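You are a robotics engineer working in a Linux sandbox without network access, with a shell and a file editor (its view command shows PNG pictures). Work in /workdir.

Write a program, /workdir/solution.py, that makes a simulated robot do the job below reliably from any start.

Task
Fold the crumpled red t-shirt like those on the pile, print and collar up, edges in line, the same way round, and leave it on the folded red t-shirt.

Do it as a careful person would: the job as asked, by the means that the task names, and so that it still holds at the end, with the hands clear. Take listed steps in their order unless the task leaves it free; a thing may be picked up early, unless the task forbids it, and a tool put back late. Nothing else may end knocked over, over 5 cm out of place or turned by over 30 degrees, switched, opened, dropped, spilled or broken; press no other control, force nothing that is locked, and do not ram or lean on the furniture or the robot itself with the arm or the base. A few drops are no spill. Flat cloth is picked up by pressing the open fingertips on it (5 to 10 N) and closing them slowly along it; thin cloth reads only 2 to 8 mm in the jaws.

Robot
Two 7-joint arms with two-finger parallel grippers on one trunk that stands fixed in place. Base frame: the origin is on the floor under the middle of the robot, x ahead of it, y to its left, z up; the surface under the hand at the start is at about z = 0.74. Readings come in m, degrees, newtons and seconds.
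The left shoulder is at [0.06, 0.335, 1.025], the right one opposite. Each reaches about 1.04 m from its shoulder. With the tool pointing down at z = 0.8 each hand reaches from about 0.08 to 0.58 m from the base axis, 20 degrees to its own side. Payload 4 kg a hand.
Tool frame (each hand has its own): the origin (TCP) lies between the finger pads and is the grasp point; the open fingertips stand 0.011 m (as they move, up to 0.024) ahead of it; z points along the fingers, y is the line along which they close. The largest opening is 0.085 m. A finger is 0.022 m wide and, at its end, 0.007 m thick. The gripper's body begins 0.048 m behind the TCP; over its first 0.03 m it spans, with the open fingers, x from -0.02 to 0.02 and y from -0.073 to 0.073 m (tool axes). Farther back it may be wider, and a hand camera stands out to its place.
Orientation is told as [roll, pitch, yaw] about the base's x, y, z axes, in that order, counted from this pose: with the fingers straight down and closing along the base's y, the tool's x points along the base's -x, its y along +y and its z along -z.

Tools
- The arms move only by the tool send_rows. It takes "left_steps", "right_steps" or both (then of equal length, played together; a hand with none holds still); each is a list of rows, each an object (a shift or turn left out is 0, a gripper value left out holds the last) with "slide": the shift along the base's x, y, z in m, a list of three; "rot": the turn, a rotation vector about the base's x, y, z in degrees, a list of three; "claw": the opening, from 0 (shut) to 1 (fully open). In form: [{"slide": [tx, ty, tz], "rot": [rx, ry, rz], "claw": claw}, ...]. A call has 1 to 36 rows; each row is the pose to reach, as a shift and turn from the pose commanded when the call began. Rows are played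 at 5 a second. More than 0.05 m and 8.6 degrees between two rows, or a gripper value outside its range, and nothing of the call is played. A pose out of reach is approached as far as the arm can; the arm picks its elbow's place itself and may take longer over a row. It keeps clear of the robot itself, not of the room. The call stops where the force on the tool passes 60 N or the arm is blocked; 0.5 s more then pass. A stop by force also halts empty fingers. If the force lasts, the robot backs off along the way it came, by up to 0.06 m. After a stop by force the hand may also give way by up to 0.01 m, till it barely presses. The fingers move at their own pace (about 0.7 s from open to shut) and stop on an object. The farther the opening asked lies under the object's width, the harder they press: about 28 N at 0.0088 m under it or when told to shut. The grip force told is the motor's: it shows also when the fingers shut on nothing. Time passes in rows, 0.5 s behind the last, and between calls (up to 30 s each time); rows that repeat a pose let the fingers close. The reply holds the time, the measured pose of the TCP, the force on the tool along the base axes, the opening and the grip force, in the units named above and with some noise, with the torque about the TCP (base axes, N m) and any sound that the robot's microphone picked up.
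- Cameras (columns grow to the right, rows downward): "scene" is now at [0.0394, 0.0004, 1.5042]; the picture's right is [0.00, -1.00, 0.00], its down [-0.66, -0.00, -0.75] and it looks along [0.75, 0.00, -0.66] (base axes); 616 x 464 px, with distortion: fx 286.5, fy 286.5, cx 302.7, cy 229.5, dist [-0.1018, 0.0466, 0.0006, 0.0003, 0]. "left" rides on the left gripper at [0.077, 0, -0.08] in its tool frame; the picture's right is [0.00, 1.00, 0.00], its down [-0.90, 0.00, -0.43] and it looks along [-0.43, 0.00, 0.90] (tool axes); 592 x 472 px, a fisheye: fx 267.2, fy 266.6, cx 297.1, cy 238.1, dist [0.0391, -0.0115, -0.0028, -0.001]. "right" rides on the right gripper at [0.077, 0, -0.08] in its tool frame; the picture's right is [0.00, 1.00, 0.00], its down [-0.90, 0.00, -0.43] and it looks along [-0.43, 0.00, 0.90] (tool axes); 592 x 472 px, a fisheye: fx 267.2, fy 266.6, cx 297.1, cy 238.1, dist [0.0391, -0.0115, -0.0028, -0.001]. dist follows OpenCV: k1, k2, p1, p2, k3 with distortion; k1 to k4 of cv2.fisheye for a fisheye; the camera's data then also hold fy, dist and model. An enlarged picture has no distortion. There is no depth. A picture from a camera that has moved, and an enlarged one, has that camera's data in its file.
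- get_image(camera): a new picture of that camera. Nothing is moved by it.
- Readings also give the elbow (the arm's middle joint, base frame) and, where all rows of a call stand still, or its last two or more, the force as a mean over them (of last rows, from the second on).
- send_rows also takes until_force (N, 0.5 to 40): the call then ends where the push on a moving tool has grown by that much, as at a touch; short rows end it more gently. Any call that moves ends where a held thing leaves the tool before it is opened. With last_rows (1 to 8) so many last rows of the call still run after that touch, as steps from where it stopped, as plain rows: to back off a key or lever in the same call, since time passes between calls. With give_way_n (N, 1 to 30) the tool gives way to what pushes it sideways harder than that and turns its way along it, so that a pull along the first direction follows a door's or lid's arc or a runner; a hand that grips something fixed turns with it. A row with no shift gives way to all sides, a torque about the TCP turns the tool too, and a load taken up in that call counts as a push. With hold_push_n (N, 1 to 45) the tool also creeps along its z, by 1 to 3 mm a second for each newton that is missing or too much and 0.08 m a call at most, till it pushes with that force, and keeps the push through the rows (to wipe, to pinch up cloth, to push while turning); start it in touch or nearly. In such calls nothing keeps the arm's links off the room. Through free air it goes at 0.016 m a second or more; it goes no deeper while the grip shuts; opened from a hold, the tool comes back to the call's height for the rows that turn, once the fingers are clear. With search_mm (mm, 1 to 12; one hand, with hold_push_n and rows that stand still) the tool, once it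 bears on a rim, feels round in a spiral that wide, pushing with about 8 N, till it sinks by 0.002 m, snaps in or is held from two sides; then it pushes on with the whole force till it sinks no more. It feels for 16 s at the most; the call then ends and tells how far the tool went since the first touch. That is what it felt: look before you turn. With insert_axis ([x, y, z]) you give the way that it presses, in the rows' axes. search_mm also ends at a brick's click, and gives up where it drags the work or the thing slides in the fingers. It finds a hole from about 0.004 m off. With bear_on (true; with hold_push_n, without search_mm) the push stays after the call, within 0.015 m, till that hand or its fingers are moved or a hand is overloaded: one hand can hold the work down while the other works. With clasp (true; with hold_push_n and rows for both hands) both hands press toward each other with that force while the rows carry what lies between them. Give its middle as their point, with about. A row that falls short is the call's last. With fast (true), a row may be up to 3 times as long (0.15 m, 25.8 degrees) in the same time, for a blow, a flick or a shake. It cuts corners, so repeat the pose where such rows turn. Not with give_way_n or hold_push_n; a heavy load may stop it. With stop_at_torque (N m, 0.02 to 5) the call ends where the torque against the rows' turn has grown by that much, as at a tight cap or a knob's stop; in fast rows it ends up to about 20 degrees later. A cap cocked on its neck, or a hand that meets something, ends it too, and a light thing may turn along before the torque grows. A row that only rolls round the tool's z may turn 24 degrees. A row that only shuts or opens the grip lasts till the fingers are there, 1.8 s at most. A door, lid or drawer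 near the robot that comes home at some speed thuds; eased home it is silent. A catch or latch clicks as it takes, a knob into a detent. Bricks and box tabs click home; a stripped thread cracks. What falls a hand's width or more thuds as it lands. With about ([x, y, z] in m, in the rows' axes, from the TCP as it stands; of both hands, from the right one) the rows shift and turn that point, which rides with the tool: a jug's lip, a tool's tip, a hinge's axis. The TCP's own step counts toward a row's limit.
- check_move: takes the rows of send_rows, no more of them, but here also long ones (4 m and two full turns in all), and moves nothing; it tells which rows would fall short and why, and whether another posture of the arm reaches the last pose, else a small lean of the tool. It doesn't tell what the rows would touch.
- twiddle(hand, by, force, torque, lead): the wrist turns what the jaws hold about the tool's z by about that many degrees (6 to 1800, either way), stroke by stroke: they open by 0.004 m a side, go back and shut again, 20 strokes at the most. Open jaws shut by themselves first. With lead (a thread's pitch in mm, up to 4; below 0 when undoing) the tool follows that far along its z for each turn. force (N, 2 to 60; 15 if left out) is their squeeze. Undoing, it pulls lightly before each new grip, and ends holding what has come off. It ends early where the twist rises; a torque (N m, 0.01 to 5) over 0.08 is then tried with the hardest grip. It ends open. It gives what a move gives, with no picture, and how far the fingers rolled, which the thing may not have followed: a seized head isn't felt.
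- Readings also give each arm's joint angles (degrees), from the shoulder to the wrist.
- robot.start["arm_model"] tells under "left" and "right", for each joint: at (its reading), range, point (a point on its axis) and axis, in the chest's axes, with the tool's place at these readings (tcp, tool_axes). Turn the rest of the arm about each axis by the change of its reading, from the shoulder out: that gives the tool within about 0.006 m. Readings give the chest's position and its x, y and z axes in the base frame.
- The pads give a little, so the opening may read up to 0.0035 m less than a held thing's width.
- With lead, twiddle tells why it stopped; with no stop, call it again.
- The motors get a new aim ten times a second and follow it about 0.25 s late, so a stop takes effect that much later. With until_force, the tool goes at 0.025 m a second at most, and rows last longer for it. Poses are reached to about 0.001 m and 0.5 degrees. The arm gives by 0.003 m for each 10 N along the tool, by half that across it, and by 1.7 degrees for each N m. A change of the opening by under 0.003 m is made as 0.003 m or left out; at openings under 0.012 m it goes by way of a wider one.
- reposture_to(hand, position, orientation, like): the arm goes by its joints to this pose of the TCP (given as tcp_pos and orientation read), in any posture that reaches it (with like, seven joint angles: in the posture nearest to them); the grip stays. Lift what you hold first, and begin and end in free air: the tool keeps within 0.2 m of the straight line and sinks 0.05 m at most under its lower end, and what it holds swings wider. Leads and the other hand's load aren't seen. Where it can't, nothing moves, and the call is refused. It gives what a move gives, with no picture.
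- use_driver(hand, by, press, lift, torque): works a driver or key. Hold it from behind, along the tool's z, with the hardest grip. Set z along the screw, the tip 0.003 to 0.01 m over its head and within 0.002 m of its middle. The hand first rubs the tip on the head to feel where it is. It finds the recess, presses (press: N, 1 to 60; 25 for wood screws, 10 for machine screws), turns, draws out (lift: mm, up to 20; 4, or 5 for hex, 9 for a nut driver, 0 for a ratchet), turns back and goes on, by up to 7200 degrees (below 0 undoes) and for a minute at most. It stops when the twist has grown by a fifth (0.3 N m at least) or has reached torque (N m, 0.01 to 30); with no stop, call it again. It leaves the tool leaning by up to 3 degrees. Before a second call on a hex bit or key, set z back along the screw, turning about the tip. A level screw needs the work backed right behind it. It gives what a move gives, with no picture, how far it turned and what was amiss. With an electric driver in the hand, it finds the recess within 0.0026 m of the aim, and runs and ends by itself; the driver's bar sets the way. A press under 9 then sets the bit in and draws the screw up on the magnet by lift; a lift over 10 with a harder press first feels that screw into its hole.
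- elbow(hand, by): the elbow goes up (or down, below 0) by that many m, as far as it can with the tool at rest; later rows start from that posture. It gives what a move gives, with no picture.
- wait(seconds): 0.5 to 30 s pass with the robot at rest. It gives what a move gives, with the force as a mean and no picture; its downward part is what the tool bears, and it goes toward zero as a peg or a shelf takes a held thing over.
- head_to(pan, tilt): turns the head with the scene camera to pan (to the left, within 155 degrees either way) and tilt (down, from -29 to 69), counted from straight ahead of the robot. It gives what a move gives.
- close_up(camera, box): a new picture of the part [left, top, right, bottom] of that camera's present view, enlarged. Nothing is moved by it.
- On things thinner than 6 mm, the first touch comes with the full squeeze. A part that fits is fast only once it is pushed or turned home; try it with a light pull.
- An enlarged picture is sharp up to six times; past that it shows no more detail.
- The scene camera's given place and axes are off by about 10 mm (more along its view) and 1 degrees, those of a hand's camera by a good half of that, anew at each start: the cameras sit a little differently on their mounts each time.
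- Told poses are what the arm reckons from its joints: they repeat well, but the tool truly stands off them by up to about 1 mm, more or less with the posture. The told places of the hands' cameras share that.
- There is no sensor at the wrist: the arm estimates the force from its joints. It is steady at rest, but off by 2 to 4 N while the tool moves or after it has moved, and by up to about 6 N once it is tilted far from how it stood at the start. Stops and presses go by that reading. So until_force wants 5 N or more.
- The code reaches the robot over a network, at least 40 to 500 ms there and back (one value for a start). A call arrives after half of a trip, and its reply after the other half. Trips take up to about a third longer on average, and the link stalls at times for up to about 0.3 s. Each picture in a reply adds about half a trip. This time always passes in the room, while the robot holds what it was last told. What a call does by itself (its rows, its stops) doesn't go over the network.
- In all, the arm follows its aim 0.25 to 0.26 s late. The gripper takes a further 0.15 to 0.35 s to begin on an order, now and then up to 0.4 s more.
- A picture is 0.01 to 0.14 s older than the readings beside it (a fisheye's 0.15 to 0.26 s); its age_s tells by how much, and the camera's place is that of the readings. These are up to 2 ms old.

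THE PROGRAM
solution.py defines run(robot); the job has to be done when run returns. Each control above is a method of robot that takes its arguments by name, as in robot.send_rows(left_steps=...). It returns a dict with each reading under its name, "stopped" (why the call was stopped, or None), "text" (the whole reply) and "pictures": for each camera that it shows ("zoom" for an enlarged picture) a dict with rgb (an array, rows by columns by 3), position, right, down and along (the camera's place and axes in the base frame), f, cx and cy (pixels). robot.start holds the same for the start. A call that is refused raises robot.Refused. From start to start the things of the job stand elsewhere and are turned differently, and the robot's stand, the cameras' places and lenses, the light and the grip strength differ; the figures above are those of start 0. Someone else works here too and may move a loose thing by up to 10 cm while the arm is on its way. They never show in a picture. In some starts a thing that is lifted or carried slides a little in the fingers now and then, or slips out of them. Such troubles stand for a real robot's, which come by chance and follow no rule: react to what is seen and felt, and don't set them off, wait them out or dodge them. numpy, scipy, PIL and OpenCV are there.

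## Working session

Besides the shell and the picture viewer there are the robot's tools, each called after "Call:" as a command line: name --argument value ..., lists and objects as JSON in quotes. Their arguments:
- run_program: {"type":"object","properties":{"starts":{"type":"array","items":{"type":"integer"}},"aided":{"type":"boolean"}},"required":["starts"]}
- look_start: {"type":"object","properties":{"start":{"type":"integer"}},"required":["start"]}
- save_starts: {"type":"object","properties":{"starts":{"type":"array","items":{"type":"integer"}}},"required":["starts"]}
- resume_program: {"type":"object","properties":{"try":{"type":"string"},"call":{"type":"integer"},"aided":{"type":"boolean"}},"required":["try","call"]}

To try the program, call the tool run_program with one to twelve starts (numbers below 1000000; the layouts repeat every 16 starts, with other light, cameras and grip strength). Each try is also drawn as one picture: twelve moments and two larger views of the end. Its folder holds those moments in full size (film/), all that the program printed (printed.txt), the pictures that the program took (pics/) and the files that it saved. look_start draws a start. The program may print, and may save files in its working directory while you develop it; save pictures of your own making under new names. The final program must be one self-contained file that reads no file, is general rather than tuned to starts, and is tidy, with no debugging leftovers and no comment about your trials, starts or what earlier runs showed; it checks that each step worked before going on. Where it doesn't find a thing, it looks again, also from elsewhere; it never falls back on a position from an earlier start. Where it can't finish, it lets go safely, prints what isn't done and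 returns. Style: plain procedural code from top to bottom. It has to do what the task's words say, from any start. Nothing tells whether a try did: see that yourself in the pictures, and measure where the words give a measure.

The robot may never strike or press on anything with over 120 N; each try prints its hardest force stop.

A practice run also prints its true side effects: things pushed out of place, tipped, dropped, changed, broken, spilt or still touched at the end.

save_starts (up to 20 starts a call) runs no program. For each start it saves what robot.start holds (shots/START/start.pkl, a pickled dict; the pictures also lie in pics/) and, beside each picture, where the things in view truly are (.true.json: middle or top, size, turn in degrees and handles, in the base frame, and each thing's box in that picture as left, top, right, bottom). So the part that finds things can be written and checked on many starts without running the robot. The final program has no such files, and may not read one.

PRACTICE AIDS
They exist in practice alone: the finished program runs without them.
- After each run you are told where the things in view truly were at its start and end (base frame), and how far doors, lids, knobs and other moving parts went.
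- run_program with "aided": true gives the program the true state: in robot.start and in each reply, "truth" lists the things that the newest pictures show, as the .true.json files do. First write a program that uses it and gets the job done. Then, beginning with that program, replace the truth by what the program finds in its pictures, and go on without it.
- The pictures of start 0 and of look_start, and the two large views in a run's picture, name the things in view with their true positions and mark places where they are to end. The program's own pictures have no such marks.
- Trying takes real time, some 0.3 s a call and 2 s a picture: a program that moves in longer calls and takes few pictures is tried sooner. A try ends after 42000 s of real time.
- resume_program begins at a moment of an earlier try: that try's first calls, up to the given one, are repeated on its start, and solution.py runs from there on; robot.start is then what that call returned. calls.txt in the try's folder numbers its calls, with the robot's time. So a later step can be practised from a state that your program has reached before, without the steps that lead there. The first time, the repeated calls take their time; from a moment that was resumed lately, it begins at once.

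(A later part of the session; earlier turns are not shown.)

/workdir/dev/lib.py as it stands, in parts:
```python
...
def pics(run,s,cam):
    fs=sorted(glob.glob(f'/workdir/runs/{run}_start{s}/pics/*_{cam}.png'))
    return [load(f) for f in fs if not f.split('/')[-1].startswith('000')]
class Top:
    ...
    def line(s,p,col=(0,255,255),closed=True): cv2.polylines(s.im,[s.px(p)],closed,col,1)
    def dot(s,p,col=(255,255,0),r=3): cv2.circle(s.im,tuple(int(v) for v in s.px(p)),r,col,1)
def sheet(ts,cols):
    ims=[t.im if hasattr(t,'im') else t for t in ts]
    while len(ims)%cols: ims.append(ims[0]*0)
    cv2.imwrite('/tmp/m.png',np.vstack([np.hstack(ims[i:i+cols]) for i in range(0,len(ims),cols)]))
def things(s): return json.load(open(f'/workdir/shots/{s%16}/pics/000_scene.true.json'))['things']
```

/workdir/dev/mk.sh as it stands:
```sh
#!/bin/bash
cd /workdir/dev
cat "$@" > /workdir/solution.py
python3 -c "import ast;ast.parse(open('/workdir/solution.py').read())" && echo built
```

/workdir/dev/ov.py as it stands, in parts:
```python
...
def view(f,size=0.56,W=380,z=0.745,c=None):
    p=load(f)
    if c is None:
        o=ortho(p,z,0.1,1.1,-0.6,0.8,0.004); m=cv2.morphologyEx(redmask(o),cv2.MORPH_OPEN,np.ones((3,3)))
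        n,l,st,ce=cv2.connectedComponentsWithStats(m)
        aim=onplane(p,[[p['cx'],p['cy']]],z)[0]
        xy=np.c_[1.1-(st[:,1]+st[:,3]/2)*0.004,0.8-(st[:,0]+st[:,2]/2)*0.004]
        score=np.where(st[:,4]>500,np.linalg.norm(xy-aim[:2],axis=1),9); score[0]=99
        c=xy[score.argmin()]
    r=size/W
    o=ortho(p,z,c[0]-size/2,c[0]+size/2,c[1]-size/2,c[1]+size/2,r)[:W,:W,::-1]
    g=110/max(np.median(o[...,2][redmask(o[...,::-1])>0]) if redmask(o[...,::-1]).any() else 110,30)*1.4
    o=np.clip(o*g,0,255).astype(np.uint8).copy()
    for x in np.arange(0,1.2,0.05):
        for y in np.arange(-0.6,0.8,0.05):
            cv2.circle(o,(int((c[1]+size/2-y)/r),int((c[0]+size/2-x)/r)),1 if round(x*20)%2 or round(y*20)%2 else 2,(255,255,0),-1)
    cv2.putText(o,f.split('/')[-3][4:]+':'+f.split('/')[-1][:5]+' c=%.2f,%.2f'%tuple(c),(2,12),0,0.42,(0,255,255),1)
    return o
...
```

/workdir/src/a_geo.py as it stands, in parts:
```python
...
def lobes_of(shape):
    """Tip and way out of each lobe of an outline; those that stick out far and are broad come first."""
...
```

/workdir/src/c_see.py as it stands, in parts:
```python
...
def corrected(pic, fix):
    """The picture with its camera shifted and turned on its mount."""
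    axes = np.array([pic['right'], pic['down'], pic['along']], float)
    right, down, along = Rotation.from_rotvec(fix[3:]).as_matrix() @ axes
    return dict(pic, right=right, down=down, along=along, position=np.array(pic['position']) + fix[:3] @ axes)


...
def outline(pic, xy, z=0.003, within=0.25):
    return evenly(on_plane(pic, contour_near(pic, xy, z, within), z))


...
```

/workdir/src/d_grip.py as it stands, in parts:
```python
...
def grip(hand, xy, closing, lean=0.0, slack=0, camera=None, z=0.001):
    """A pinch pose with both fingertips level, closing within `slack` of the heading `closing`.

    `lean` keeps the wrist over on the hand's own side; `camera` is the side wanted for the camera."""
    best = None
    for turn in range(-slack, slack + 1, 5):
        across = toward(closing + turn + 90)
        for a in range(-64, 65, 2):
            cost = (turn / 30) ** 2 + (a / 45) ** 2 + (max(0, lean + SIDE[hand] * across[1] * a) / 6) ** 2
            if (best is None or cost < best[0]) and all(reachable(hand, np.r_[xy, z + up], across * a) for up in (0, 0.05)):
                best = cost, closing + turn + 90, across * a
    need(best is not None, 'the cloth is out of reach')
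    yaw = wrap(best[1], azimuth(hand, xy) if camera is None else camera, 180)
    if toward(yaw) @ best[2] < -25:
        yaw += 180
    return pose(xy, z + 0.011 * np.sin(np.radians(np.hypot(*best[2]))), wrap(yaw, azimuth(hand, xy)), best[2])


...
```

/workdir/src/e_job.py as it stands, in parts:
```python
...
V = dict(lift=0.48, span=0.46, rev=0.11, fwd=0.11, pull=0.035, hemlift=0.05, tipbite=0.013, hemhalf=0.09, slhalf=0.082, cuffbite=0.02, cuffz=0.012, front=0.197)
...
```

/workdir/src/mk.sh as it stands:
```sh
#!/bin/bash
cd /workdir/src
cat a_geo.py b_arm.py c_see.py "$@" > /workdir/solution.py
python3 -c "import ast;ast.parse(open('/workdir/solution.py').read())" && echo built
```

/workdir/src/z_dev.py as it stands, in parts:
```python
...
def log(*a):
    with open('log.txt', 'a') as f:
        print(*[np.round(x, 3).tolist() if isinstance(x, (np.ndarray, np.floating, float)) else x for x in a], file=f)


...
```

```bash
cd /workdir/src && sed -i 's/if toward(yaw) @ best\[2\] < -25:/if toward(yaw) @ best[2] < -31:/' d_grip.py && cat >> z_dev.py <<'EOF'


_HEAPS = [(0.627, -0.26), (0.579, -0.314), (0.544, -0.339), (0.516, -0.38), (0.601, -0.26), (0.533, -0.163), (0.56, -0.315), (0.526, -0.3), (0.588, -0.369), (0.527, -0.272), (0.534, -0.335), (0.573, -0.181), (0.49, -0.259), (0.534, -0.149), (0.548, -0.3), (0.502, -0.209)]
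_run2 = run


def run(robot):
    t = [t for t in robot.start.get('truth') or [] if t['name'] == 'red t-shirt']
    if t and 'VARIANTS' in globals():
        k = int(np.linalg.norm(np.array(_HEAPS) - t[0]['centre'][:2], axis=1).argmin())
        V.update(VARIANTS.get(k, {}))
        log('NOTE layout', k, VARIANTS.get(k))
    _run2(robot)
EOF
cat > v.py <<'EOF'
VARIANTS = {2: dict(span=0.48), 3: dict(span=0.44), 4: dict(rev=0.08), 5: dict(rev=0.14, fwd=0.13), 6: dict(lift=0.55), 7: dict(lift=0.42), 8: dict(cuffbite=0.014),
            12: dict(fwd=0.15, cuffz=0.02), 14: dict(hemlift=0.1, pull=0.06), 15: dict(tipbite=0.02, cuffbite=0.028)}
EOF
./mk.sh d_grip.py e_job.py v.py z_dev.py; cd ../dev; python3 t10.py 1 4 8 0 9 12 2>&1 | cut -c1-170;  grep -h "TROUBLE\|Error\|layout" /tmp/mk/log*.txt
```

```text
built
start 1
  t 143 calls 53
start 4
  t 143 calls 53
start 8
  t 143 calls 53
start 0
  t 142 calls 53
start 9
  t 140 calls 53
start 12
  t 140 calls 53
NOTE layout 0 None
NOTE layout 1 None
NOTE layout 12 {'fwd': 0.15, 'cuffz': 0.02}
NOTE layout 4 {'rev': 0.08}
NOTE layout 8 {'cuffbite': 0.014}
NOTE layout 9 None
```

Call:
run_program --starts '[32,33,34,35,36,37,38,39,40,44,46,47]' --aided true

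```text
start 32: the program ran to its end; ended at 75 s after 25 calls; force stops 0; side effects: kids tee is still touched; picture: runs/017_start32/film.png
truly, at the start (base frame, m): red pile top [0.666, 0.37, 0.794], turned -90.0 degrees; red t-shirt middle [0.627, -0.26, 0.766], its own corners (two of the hem, then the upper outer ends) [[0.62, -0.277, 0.741], [0.679, -0.247, 0.741], [0.717, -0.228, 0.745], [0.55, -0.321, 0.741]], the middle of its top edge [0.742, -0.267, 0.741], 24% lying open; folded red t-shirt middle [0.661, 0.365, 0.783], turned -89.0 degrees
truly, at the end (base frame, m): red pile top [0.666, 0.37, 0.794], turned -90.0 degrees; red t-shirt middle [0.802, -0.023, 0.748], its own corners (two of the hem, then the upper outer ends) [[0.927, 0.133, 0.747], [0.931, -0.163, 0.742], [0.778, -0.279, 0.749], [0.804, 0.169, 0.751]], the middle of its top edge [0.713, -0.03, 0.742], 54% lying open; folded red t-shirt middle [0.661, 0.365, 0.783], turned -89.0 degrees; folded red t-shirt middle [0.671, 0.369, 0.762], turned -91.0 degrees; shirt board middle [0.666, 0.37, 0.746], turned -90.0 degrees
not done: the fingers missed the cloth

start 33: the program ran to its end; ended at 77 s after 26 calls; force stops 0; side effects: kids tee is still touched; picture: runs/017_start33/film.png
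truly, at the start (base frame, m): red pile top [0.516, 0.32, 0.794], turned -90.0 degrees; red t-shirt middle [0.579, -0.314, 0.766], its own corners (two of the hem, then the upper outer ends) [[0.578, -0.333, 0.741], [0.622, -0.283, 0.741], [0.65, -0.25, 0.745], [0.53, -0.399, 0.741]], the middle of its top edge [0.688, -0.278, 0.741], 24% lying open; folded red t-shirt middle [0.511, 0.316, 0.783], turned -89.0 degrees; folded red t-shirt middle [0.521, 0.32, 0.762], turned -91.0 degrees; shirt board middle [0.516, 0.32, 0.746], turned -90.0 degrees
truly, at the end (base frame, m): red pile top [0.516, 0.32, 0.794], turned -90.0 degrees; red t-shirt middle [0.781, -0.051, 0.754], its own corners (two of the hem, then the upper outer ends) [[0.878, 0.067, 0.787], [0.883, -0.195, 0.742], [0.876, -0.204, 0.789], [0.753, 0.139, 0.76]], the middle of its top edge [0.691, -0.073, 0.762], 42% lying open; folded red t-shirt middle [0.511, 0.316, 0.783], turned -89.0 degrees; folded red t-shirt middle [0.521, 0.32, 0.762], turned -91.0 degrees; shirt board middle [0.516, 0.32, 0.746], turned -90.0 degrees
not done: the cloth did not go the whole way

start 34: the program ran to its end; ended at 65 s after 26 calls; force stops 0; side effects: kids tee is still touched; picture: runs/017_start34/film.png
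truly, at the start (base frame, m): red pile top [0.516, 0.32, 0.794], turned -90.0 degrees; red t-shirt middle [0.543, -0.339, 0.766], its own corners (two of the hem, then the upper outer ends) [[0.545, -0.358, 0.741], [0.583, -0.303, 0.741], [0.606, -0.268, 0.745], [0.505, -0.43, 0.741]], the middle of its top edge [0.648, -0.29, 0.741], 24% lying open; folded red t-shirt middle [0.511, 0.315, 0.783], turned -89.0 degrees; folded red t-shirt middle [0.521, 0.319, 0.762], turned -91.0 degrees; shirt board middle [0.516, 0.32, 0.746], turned -90.0 degrees
truly, at the end (base frame, m): red pile top [0.516, 0.32, 0.794], turned -90.0 degrees; red t-shirt middle [0.815, -0.069, 0.756], its own corners (two of the hem, then the upper outer ends) [[0.907, 0.059, 0.787], [0.89, -0.237, 0.742], [0.897, -0.212, 0.804], [0.84, 0.109, 0.752]], the middle of its top edge [0.727, -0.082, 0.769], 39% lying open; folded red t-shirt middle [0.511, 0.315, 0.783], turned -89.0 degrees
not done: the cloth did not go the whole way

start 35: the program ran to its end; ended at 51 s after 20 calls; force stops 0; side effects: kids tee is still touched; picture: runs/017_start35/film.png
truly, at the start (base frame, m): red pile top [0.516, 0.32, 0.794], turned -90.0 degrees; red t-shirt middle [0.516, -0.38, 0.766], its own corners (two of the hem, then the upper outer ends) [[0.506, -0.396, 0.741], [0.569, -0.374, 0.741], [0.608, -0.359, 0.745], [0.431, -0.431, 0.741]], the middle of its top edge [0.629, -0.401, 0.741], 24% lying open; folded red t-shirt middle [0.511, 0.315, 0.783], turned -89.0 degrees; folded red t-shirt middle [0.521, 0.319, 0.762], turned -91.0 degrees; shirt board middle [0.516, 0.32, 0.746], turned -90.0 degrees
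truly, at the end (base frame, m): red pile top [0.516, 0.32, 0.794], turned -90.0 degrees; red t-shirt middle [0.389, -0.081, 0.751], its own corners (two of the hem, then the upper outer ends) [[0.366, 0.074, 0.745], [0.471, -0.133, 0.75], [0.419, -0.319, 0.742], [0.383, 0.089, 0.741]], the middle of its top edge [0.348, -0.141, 0.742], 35% lying open; folded red t-shirt middle [0.511, 0.315, 0.783], turned -89.0 degrees; folded red t-shirt middle [0.521, 0.319, 0.762], turned -91.0 degrees; shirt board middle [0.516, 0.32, 0.746], turned -90.0 degrees
not done: the fingers missed the cloth

start 36: the program ran to its end; ended at 70 s after 26 calls; force stops 0; side effects: kids tee is still touched; picture: runs/017_start36/film.png
truly, at the start (base frame, m): red pile top [0.565, 0.364, 0.794], turned -92.0 degrees; red t-shirt middle [0.601, -0.26, 0.766], its own corners (two of the hem, then the upper outer ends) [[0.597, -0.279, 0.741], [0.649, -0.237, 0.741], [0.682, -0.21, 0.745], [0.538, -0.336, 0.741]], the middle of its top edge [0.715, -0.244, 0.741], 24% lying open; folded red t-shirt middle [0.56, 0.36, 0.783], turned -90.0 degrees; folded red t-shirt middle [0.57, 0.362, 0.762], turned -93.0 degrees; shirt board middle [0.565, 0.364, 0.746], turned -92.0 degrees
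truly, at the end (base frame, m): red pile top [0.565, 0.364, 0.794], turned -92.0 degrees; red t-shirt middle [0.817, -0.08, 0.756], its own corners (two of the hem, then the upper outer ends) [[0.852, -0.099, 0.746], [0.756, -0.307, 0.745], [0.922, -0.189, 0.787], [0.909, 0.081, 0.794]], the middle of its top edge [0.875, 0.043, 0.742], 41% lying open; folded red t-shirt middle [0.56, 0.36, 0.783], turned -90.0 degrees; folded red t-shirt middle [0.57, 0.362, 0.762], turned -93.0 degrees; shirt board middle [0.565, 0.364, 0.746], turned -92.0 degrees
not done: the cloth did not go the whole way

start 37: the program ran to its end; ended at 78 s after 26 calls; force stops 0; side effects: kids tee is still touched; picture: runs/017_start37/film.png
truly, at the start (base frame, m): red pile top [0.516, 0.52, 0.794], turned -90.0 degrees; red t-shirt middle [0.533, -0.163, 0.766], its own corners (two of the hem, then the upper outer ends) [[0.531, -0.182, 0.741], [0.578, -0.134, 0.741], [0.608, -0.104, 0.745], [0.479, -0.245, 0.741]], the middle of its top edge [0.644, -0.133, 0.741], 24% lying open; folded red t-shirt middle [0.511, 0.516, 0.783], turned -89.0 degrees; folded red t-shirt middle [0.521, 0.52, 0.762], turned -91.0 degrees; shirt board middle [0.516, 0.52, 0.746], turned -90.0 degrees
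truly, at the end (base frame, m): red pile top [0.516, 0.52, 0.794], turned -90.0 degrees; red t-shirt middle [0.925, 0.028, 0.756], its own corners (two of the hem, then the upper outer ends) [[0.995, 0.159, 0.742], [0.945, -0.15, 0.742], [1.037, -0.099, 0.78], [1.025, 0.16, 0.779]], the middle of its top edge [0.835, 0.028, 0.768], 36% lying open
not done: the cloth did not go the whole way

start 38: the program ran to its end; ended at 67 s after 26 calls; force stops 0; side effects: kids tee is still touched; picture: runs/017_start38/film.png
truly, at the start (base frame, m): red pile top [0.516, 0.32, 0.794], turned -90.0 degrees; red t-shirt middle [0.56, -0.315, 0.766], its own corners (two of the hem, then the upper outer ends) [[0.547, -0.33, 0.741], [0.613, -0.317, 0.741], [0.654, -0.308, 0.745], [0.468, -0.353, 0.741]], the middle of its top edge [0.668, -0.353, 0.741], 24% lying open; folded red t-shirt middle [0.511, 0.316, 0.783], turned -89.0 degrees; folded red t-shirt middle [0.521, 0.32, 0.762], turned -91.0 degrees; shirt board middle [0.516, 0.32, 0.746], turned -90.0 degrees
truly, at the end (base frame, m): red pile top [0.516, 0.32, 0.794], turned -90.0 degrees; red t-shirt middle [0.78, -0.066, 0.76], its own corners (two of the hem, then the upper outer ends) [[0.761, -0.079, 0.746], [0.906, -0.206, 0.795], [0.852, -0.185, 0.741], [0.891, 0.078, 0.774]], the middle of its top edge [0.767, 0.063, 0.742], 34% lying open; folded red t-shirt middle [0.511, 0.316, 0.783], turned -89.0 degrees; folded red t-shirt middle [0.521, 0.32, 0.762], turned -91.0 degrees
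not done: the cloth did not go the whole way

start 39: the program ran to its end; ended at 62 s after 20 calls; force stops 0; side effects: kids tee is still touched; picture: runs/017_start39/film.png
truly, at the start (base frame, m): red pile top [0.566, 0.37, 0.794], turned -90.0 degrees; red t-shirt middle [0.526, -0.3, 0.766], its own corners (two of the hem, then the upper outer ends) [[0.523, -0.318, 0.741], [0.572, -0.272, 0.741], [0.602, -0.243, 0.745], [0.469, -0.38, 0.741]], the middle of its top edge [0.638, -0.273, 0.741], 24% lying open; folded red t-shirt middle [0.561, 0.365, 0.783], turned -89.0 degrees; folded red t-shirt middle [0.571, 0.369, 0.762], turned -91.0 degrees; shirt board middle [0.566, 0.37, 0.746], turned -90.0 degrees
truly, at the end (base frame, m): red pile top [0.566, 0.37, 0.794], turned -90.0 degrees; red t-shirt middle [0.443, -0.029, 0.749], its own corners (two of the hem, then the upper outer ends) [[0.538, 0.122, 0.742], [0.553, -0.178, 0.744], [0.429, -0.242, 0.741], [0.447, 0.18, 0.741]], the middle of its top edge [0.352, -0.033, 0.742], 47% lying open; folded red t-shirt middle [0.561, 0.365, 0.783], turned -89.0 degrees; shirt board middle [0.566, 0.37, 0.746], turned -90.0 degrees; folded red t-shirt middle [0.571, 0.369, 0.762], turned -91.0 degrees
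not done: the fingers missed the cloth

start 40: the program ran to its end; ended at 72 s after 25 calls; force stops 0; side effects: kids tee is still touched; picture: runs/017_start40/film.png
truly, at the start (base frame, m): red pile top [0.615, 0.34, 0.794], turned -98.0 degrees; red t-shirt middle [0.588, -0.369, 0.766], its own corners (two of the hem, then the upper outer ends) [[0.582, -0.387, 0.741], [0.639, -0.352, 0.741], [0.674, -0.33, 0.745], [0.516, -0.437, 0.741]], the middle of its top edge [0.703, -0.367, 0.741], 24% lying open; folded red t-shirt middle [0.609, 0.337, 0.783], turned -97.0 degrees; folded red t-shirt middle [0.619, 0.333, 0.762], turned -99.0 degrees; shirt board middle [0.615, 0.34, 0.746], turned -98.0 degrees
truly, at the end (base frame, m): red pile top [0.615, 0.34, 0.794], turned -98.0 degrees; red t-shirt middle [0.748, -0.049, 0.748], its own corners (two of the hem, then the upper outer ends) [[0.889, 0.091, 0.755], [0.887, -0.197, 0.742], [0.715, -0.303, 0.752], [0.75, 0.146, 0.748]], the middle of its top edge [0.658, -0.053, 0.744], 55% lying open; folded red t-shirt middle [0.609, 0.337, 0.783], turned -97.0 degrees; folded red t-shirt middle [0.619, 0.333, 0.762], turned -99.0 degrees; shirt board middle [0.615, 0.34, 0.746], turned -98.0 degrees
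not done: the fingers missed the cloth

start 44: the program ran to its end; ended at 69 s after 26 calls; force stops 0; side effects: kids tee is still touched; picture: runs/017_start44/film.png
truly, at the start (base frame, m): red pile top [0.466, 0.37, 0.794], turned -90.0 degrees; red t-shirt middle [0.49, -0.259, 0.766], its own corners (two of the hem, then the upper outer ends) [[0.485, -0.277, 0.741], [0.54, -0.24, 0.741], [0.575, -0.216, 0.745], [0.42, -0.328, 0.741]], the middle of its top edge [0.605, -0.253, 0.741], 24% lying open; folded red t-shirt middle [0.461, 0.365, 0.783], turned -89.0 degrees; folded red t-shirt middle [0.471, 0.37, 0.762], turned -91.0 degrees; shirt board middle [0.466, 0.37, 0.746], turned -90.0 degrees
truly, at the end (base frame, m): red pile top [0.466, 0.37, 0.794], turned -90.0 degrees; red t-shirt middle [0.916, -0.002, 0.753], its own corners (two of the hem, then the upper outer ends) [[1.018, 0.118, 0.793], [1.025, -0.141, 0.739], [1.005, -0.155, 0.798], [0.911, 0.186, 0.752]], the middle of its top edge [0.828, -0.019, 0.768], 41% lying open
not done: the cloth did not go the whole way

start 46: the program ran to its end; ended at 72 s after 26 calls; force stops 0; side effects: kids tee is still touched; picture: runs/017_start46/film.png
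truly, at the start (base frame, m): red pile top [0.516, 0.292, 0.794], turned -95.0 degrees; red t-shirt middle [0.548, -0.3, 0.766], its own corners (two of the hem, then the upper outer ends) [[0.544, -0.319, 0.741], [0.596, -0.278, 0.741], [0.629, -0.251, 0.745], [0.484, -0.375, 0.741]], the middle of its top edge [0.662, -0.285, 0.741], 24% lying open; folded red t-shirt middle [0.51, 0.288, 0.783], turned -94.0 degrees; folded red t-shirt middle [0.52, 0.287, 0.762], turned -97.0 degrees; shirt board middle [0.516, 0.292, 0.746], turned -95.0 degrees
truly, at the end (base frame, m): red pile top [0.516, 0.292, 0.794], turned -95.0 degrees; red t-shirt middle [0.805, -0.124, 0.765], its own corners (two of the hem, then the upper outer ends) [[0.901, 0.014, 0.837], [0.906, -0.253, 0.85], [0.781, -0.376, 0.746], [0.815, 0.065, 0.754]], the middle of its top edge [0.724, -0.127, 0.742], 43% lying open
not done: the cloth did not go the whole way

start 47: the program ran to its end; ended at 65 s after 21 calls; force stops 0; side effects: kids tee is still touched; picture: runs/017_start47/film.png
truly, at the start (base frame, m): red pile top [0.516, 0.42, 0.794], turned -90.0 degrees; red t-shirt middle [0.502, -0.209, 0.766], its own corners (two of the hem, then the upper outer ends) [[0.493, -0.225, 0.741], [0.555, -0.2, 0.741], [0.594, -0.183, 0.745], [0.42, -0.264, 0.741]], the middle of its top edge [0.616, -0.225, 0.741], 24% lying open; folded red t-shirt middle [0.511, 0.415, 0.783], turned -89.0 degrees; folded red t-shirt middle [0.521, 0.419, 0.762], turned -91.0 degrees; shirt board middle [0.516, 0.42, 0.746], turned -90.0 degrees
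truly, at the end (base frame, m): red pile top [0.516, 0.42, 0.794], turned -90.0 degrees; red t-shirt middle [0.641, 0.02, 0.753], its own corners (two of the hem, then the upper outer ends) [[0.737, 0.137, 0.761], [0.744, -0.107, 0.742], [0.74, -0.136, 0.76], [0.645, 0.2, 0.76]], the middle of its top edge [0.557, 0.005, 0.777], 38% lying open; folded red t-shirt middle [0.511, 0.415, 0.783], turned -89.0 degrees; folded red t-shirt middle [0.521, 0.419, 0.762], turned -91.0 degrees; shirt board middle [0.516, 0.42, 0.746], turned -90.0 degrees
not done: the cloth did not go the whole way
```

```bash
cd /workdir/dev; cat > seq.py <<'EOF'
"""seq.py RUN size W cols starts idxs [cam]: top views round the shirt."""
exec(open('/workdir/dev/lib.py').read())
import re
run,size,W,cols=sys.argv[1],float(sys.argv[2]),int(sys.argv[3]),int(sys.argv[4]); ts=[]
cam=sys.argv[7] if len(sys.argv)>7 else 'right'
for s in sys.argv[5].split(','):
    P=pics(run,s,cam)
    own=[eval(re.search(r'own (.*) neck',l).group(1)) if ' own ' in l else None for l in open(f'/workdir/runs/{run}_start{s}/log.txt') if l.startswith('   pic') and f' {cam} t=' in l]
    for i in map(int,sys.argv[6].split(',')):
        if not -len(P)<=i<len(P): ts.append(np.zeros((W,W,3),np.uint8)); continue
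        p=P[i]; z=0.065 if cam=='left' and size<0.4 else 0.005
        try:
            sh=outline(p,p['position'][:2]-[0.05,0],z,0.35); c=(sh.max(0)+sh.min(0))/2
        except Trouble: c=p['position'][:2]
        t=Top(p,c,size,W,z); cv2.putText(t.im,'%.2f,%.2f'%tuple(c),(W-85,12),0,0.42,(0,255,255),1)
        if len(own)==len(P) and own[i]:
            for q,col in zip(own[i],((255,0,0),(255,0,0),(0,255,0),(0,255,255))): t.dot(q,col,2)
        ts.append(t)
sheet(ts,cols)
EOF
python3 seq.py 017 0.6 300 6 32,33,34,35,36,37,38,39,40,44,46,47 1,2,3; grep -h "NOTE\|TROUBLE\|!\|stopped" ../runs/017_start33/log.txt | cut -c1-250; grep -v pic ../runs/017_start33/log.txt | tail -8 | cut -c1-250
```

```text
NOTE layout 1 None
NOTE edge 0.279 collar [0.319, -0.067]
NOTE tips [0.449, 0.137] [0.45, -0.308] 0.446
NOTE hem [0.537, 0.118] [0.441, -0.301]
NOTE flat [0.973, -0.125] 165.442 [0.269, 0.206, 0.173] area 0.065 print 0.0
NOTE hem [0.804, 0.081] [0.795, -0.23]
     ! left hand out of reach, approached as far as the arm can: row 4 (row 4: joint 4 at its end (1 is at the shoulder); short by 0.011 m and 1.0 degrees)
TROUBLE carry_out<pull_hem the cloth did not go the whole way
[view] t=68.9 real=944  | r 0.601 -0.068 0.280 -0 0 0 Fz=-0.6 w=0.0851 | l 0.419 0.440 0.280 -0 0 -0 Fz=-0.9 w=0.0360
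NOTE flat [0.973, -0.125] 165.442 [0.269, 0.206, 0.173] area 0.065 print 0.0
NOTE hem [0.804, 0.081] [0.795, -0.23]
[pinch<pull_hem] t=71.5 real=947  | l 0.790 0.076 0.065 -6 14 -2 Fz=0.9 w=0.0308 | r 0.779 -0.225 0.064 -2 6 -1 Fz=2.2 w=0.0308
[pinch<pull_hem] t=74.2 real=975  | l 0.786 0.060 0.007 -7 14 -2 Fz=2.2 w=0.0023 | r 0.779 -0.208 0.006 -2 6 -0 Fz=2.7 w=0.0056
[carry_out<pull_hem] t=76.8 real=1004  | l 0.877 0.066 0.050 0 21 -7 Fz=-1.0 w=0.0023 | r 0.888 -0.202 0.050 0 26 4 Fz=0.9 w=0.0052
     ! left hand out of reach, approached as far as the arm can: row 4 (row 4: joint 4 at its end (1 is at the shoulder); short by 0.011 m and 1.0 degrees)
TROUBLE carry_out<pull_hem the cloth did not go the whole way
```

View /tmp/m.png

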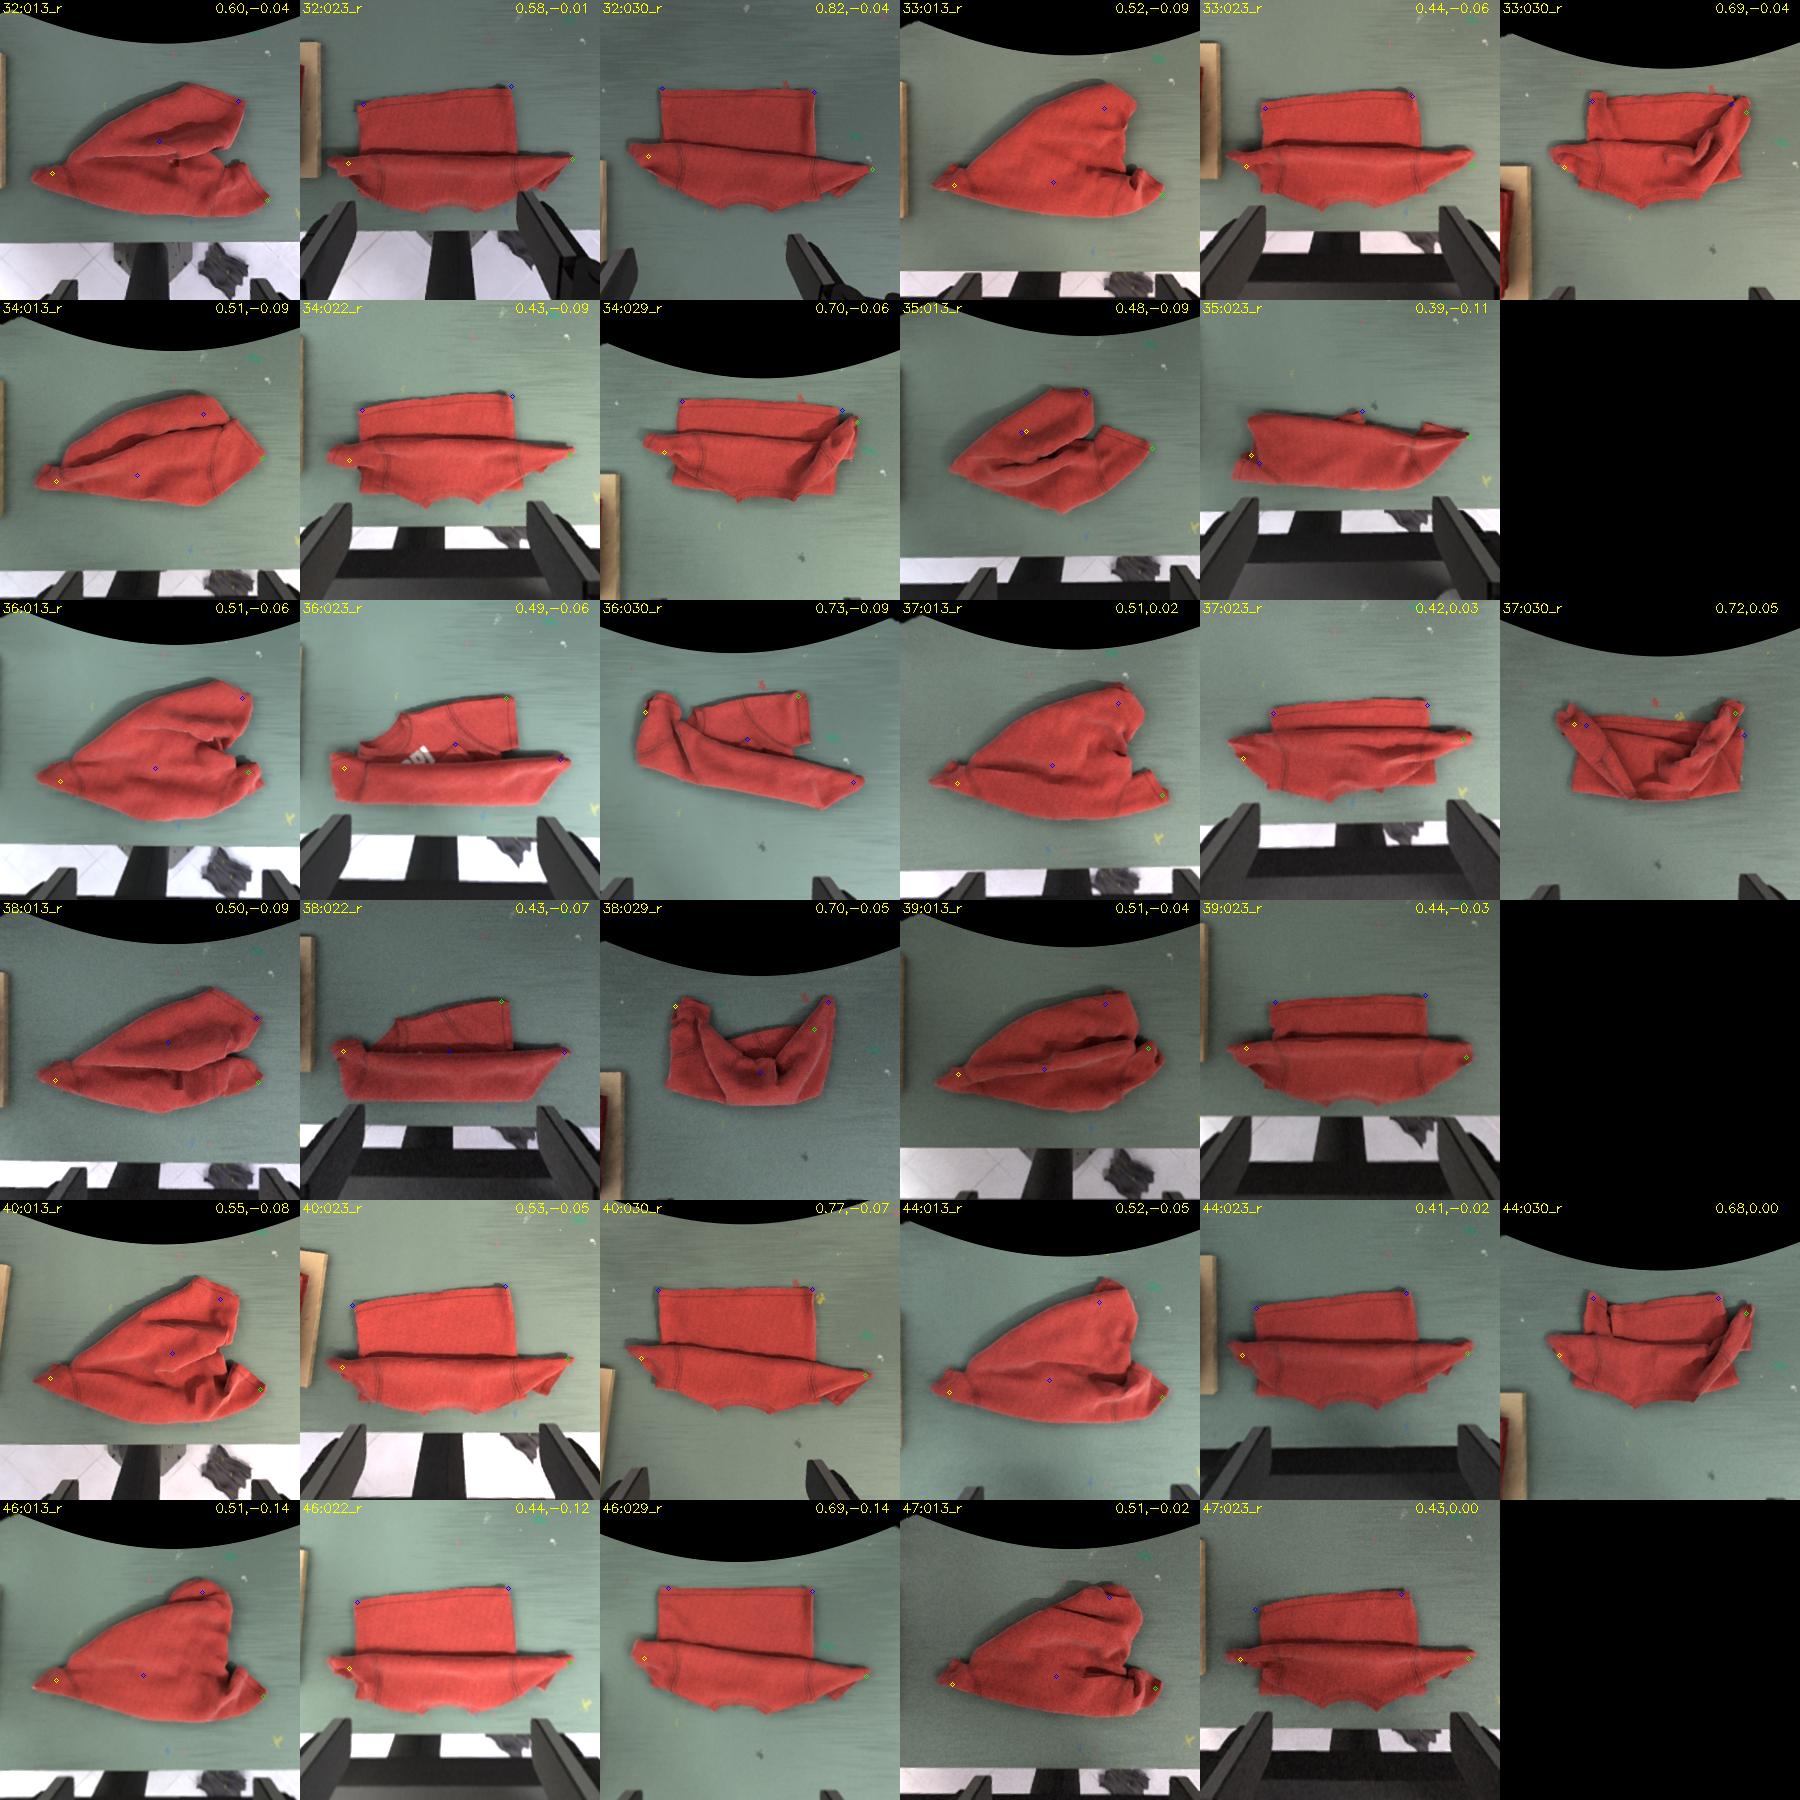

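```bash
cd /workdir/dev; for s in 32 40; do grep -v "\[view" ../runs/017_start$s/log.txt | tail -7 | cut -c1-260; done; grep -h "!" ../runs/017_start*/log.txt | cut -c1-150; cat > /tmp/t5.py <<'EOF'
exec(open('/workdir/dev/lib.py').read())
ts=[]
for s in (32,33,34,35,36,37,38,39,40,44,46,47):
    p=pics('017',s,'right')[0]; T=things(s); c=np.array(T[1]['centre'][:2]); sh=outline(p,c,0.01)
    t=Top(p,c,0.34,250,0.01); t.line(sh); L=lobes_of(sh); t.dot(L[0][0],r=6); ts.append(t)
sheet(ts,6)
EOF
python3 /tmp/t5.py
```

```text
[carry_out<pull_hem] t=65.3 real=803  | l 0.914 0.149 0.097 0 31 -7 Fz=-1.0 w=0.0300 | r 0.914 -0.166 0.095 -0 31 6 Fz=-0.5 w=0.0295
   pic view right t=68.6 own [[0.939, 0.141, 0.742], [0.931, -0.163, 0.742], [0.778, -0.279, 0.749], [0.804, 0.169, 0.751]] neck [0.713, -0.03, 0.742] open 0.55 top 0.773
NOTE flat [1.118, -0.063] 167.741 [0.27, 0.2, 0.282] area 0.076 print 0.0
NOTE hem [0.936, 0.142] [0.933, -0.162]
[pinch<pull_hem] t=71.6 real=808  | l 0.918 0.137 0.052 -5 33 -3 Fz=-3.7 w=0.0308 | r 0.913 -0.161 0.044 5 31 2 Fz=-3.1 w=0.0308
[pinch<pull_hem] t=75.1 real=847  | l 0.917 0.120 0.009 -6 34 -3 Fz=1.4 w=0.0028 | r 0.920 -0.134 0.031 4 33 3 Fz=-0.4 w=0.0000
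TROUBLE pinch<pull_hem the fingers missed the cloth
[carry_out<pull_hem] t=62.7 real=742  | l 0.865 0.111 0.096 -0 24 -7 Fz=0.6 w=0.0300 | r 0.866 -0.203 0.096 0 22 4 Fz=-1.0 w=0.0293
   pic view right t=65.9 own [[0.886, 0.112, 0.744], [0.887, -0.197, 0.742], [0.715, -0.303, 0.752], [0.75, 0.146, 0.748]] neck [0.658, -0.053, 0.744] open 0.56 top 0.769
NOTE flat [1.062, -0.11] 165.117 [0.282, 0.195, 0.288] area 0.079 print 0.0
NOTE hem [0.884, 0.11] [0.887, -0.197]
[pinch<pull_hem] t=68.7 real=747  | l 0.865 0.106 0.049 -4 25 -1 Fz=-4.3 w=0.0308 | r 0.868 -0.195 0.048 5 21 2 Fz=-2.3 w=0.0308
[pinch<pull_hem] t=72.2 real=781  | l 0.870 0.085 0.024 -4 27 -3 Fz=0.7 w=0.0015 | r 0.872 -0.171 0.023 6 23 3 Fz=1.1 w=0.0000
TROUBLE pinch<pull_hem the fingers missed the cloth
     ! left hand out of reach, approached as far as the arm can: row 4 (row 4: joint 4 at its end (1 is at the shoulder); short by 0.011 m and 1.0 deg
     ! left hand out of reach, approached as far as the arm can: row 4 (row 4: joint 4 at its end (1 is at the shoulder); short by 0.019 m and 2.0 deg
     ! right hand out of reach, approached as far as the arm can: row 4 (row 4: joint 4 at its end (1 is at the shoulder); short by 0.021 m and 2.0 de
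     ! left hand out of reach, approached as far as the arm can: row 4 (row 4: joint 4 at its end (1 is at the shoulder); short by 0.023 m and 3.0 deg
     ! right hand out of reach, approached as far as the arm can: row 4 (row 4: joint 4 at its end (1 is at the shoulder); short by 0.023 m and 3.0 de
     ! right hand out of reach, approached as far as the arm can: row 9 (row 9: the arm is stretched; short by 0.003 m and 1.0 degrees)
     ! left hand out of reach, approached as far as the arm can: row 4 (row 4: joint 4 at its end (1 is at the shoulder); short by 0.022 m and 3.0 deg
     ! right hand out of reach, approached as far as the arm can: row 4 (row 4: joint 4 at its end (1 is at the shoulder); short by 0.021 m and 2.0 de
     ! left hand out of reach, approached as far as the arm can: row 9 (row 9: the arm is stretched; short by 0.004 m and 2.0 degrees)
     ! right hand out of reach, approached as far as the arm can: row 9 (row 9: the arm is stretched; short by 0.004 m and 2.0 degrees)
     ! left hand out of reach, approached as far as the arm can: row 4 (row 4: the arm is stretched; short by 0.019 m and 3.0 degrees)
     ! left hand out of reach, approached as far as the arm can: row 10 (row 10: joint 1 at its end (1 is at the shoulder); short by 0.01 m and 1.0 de
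```

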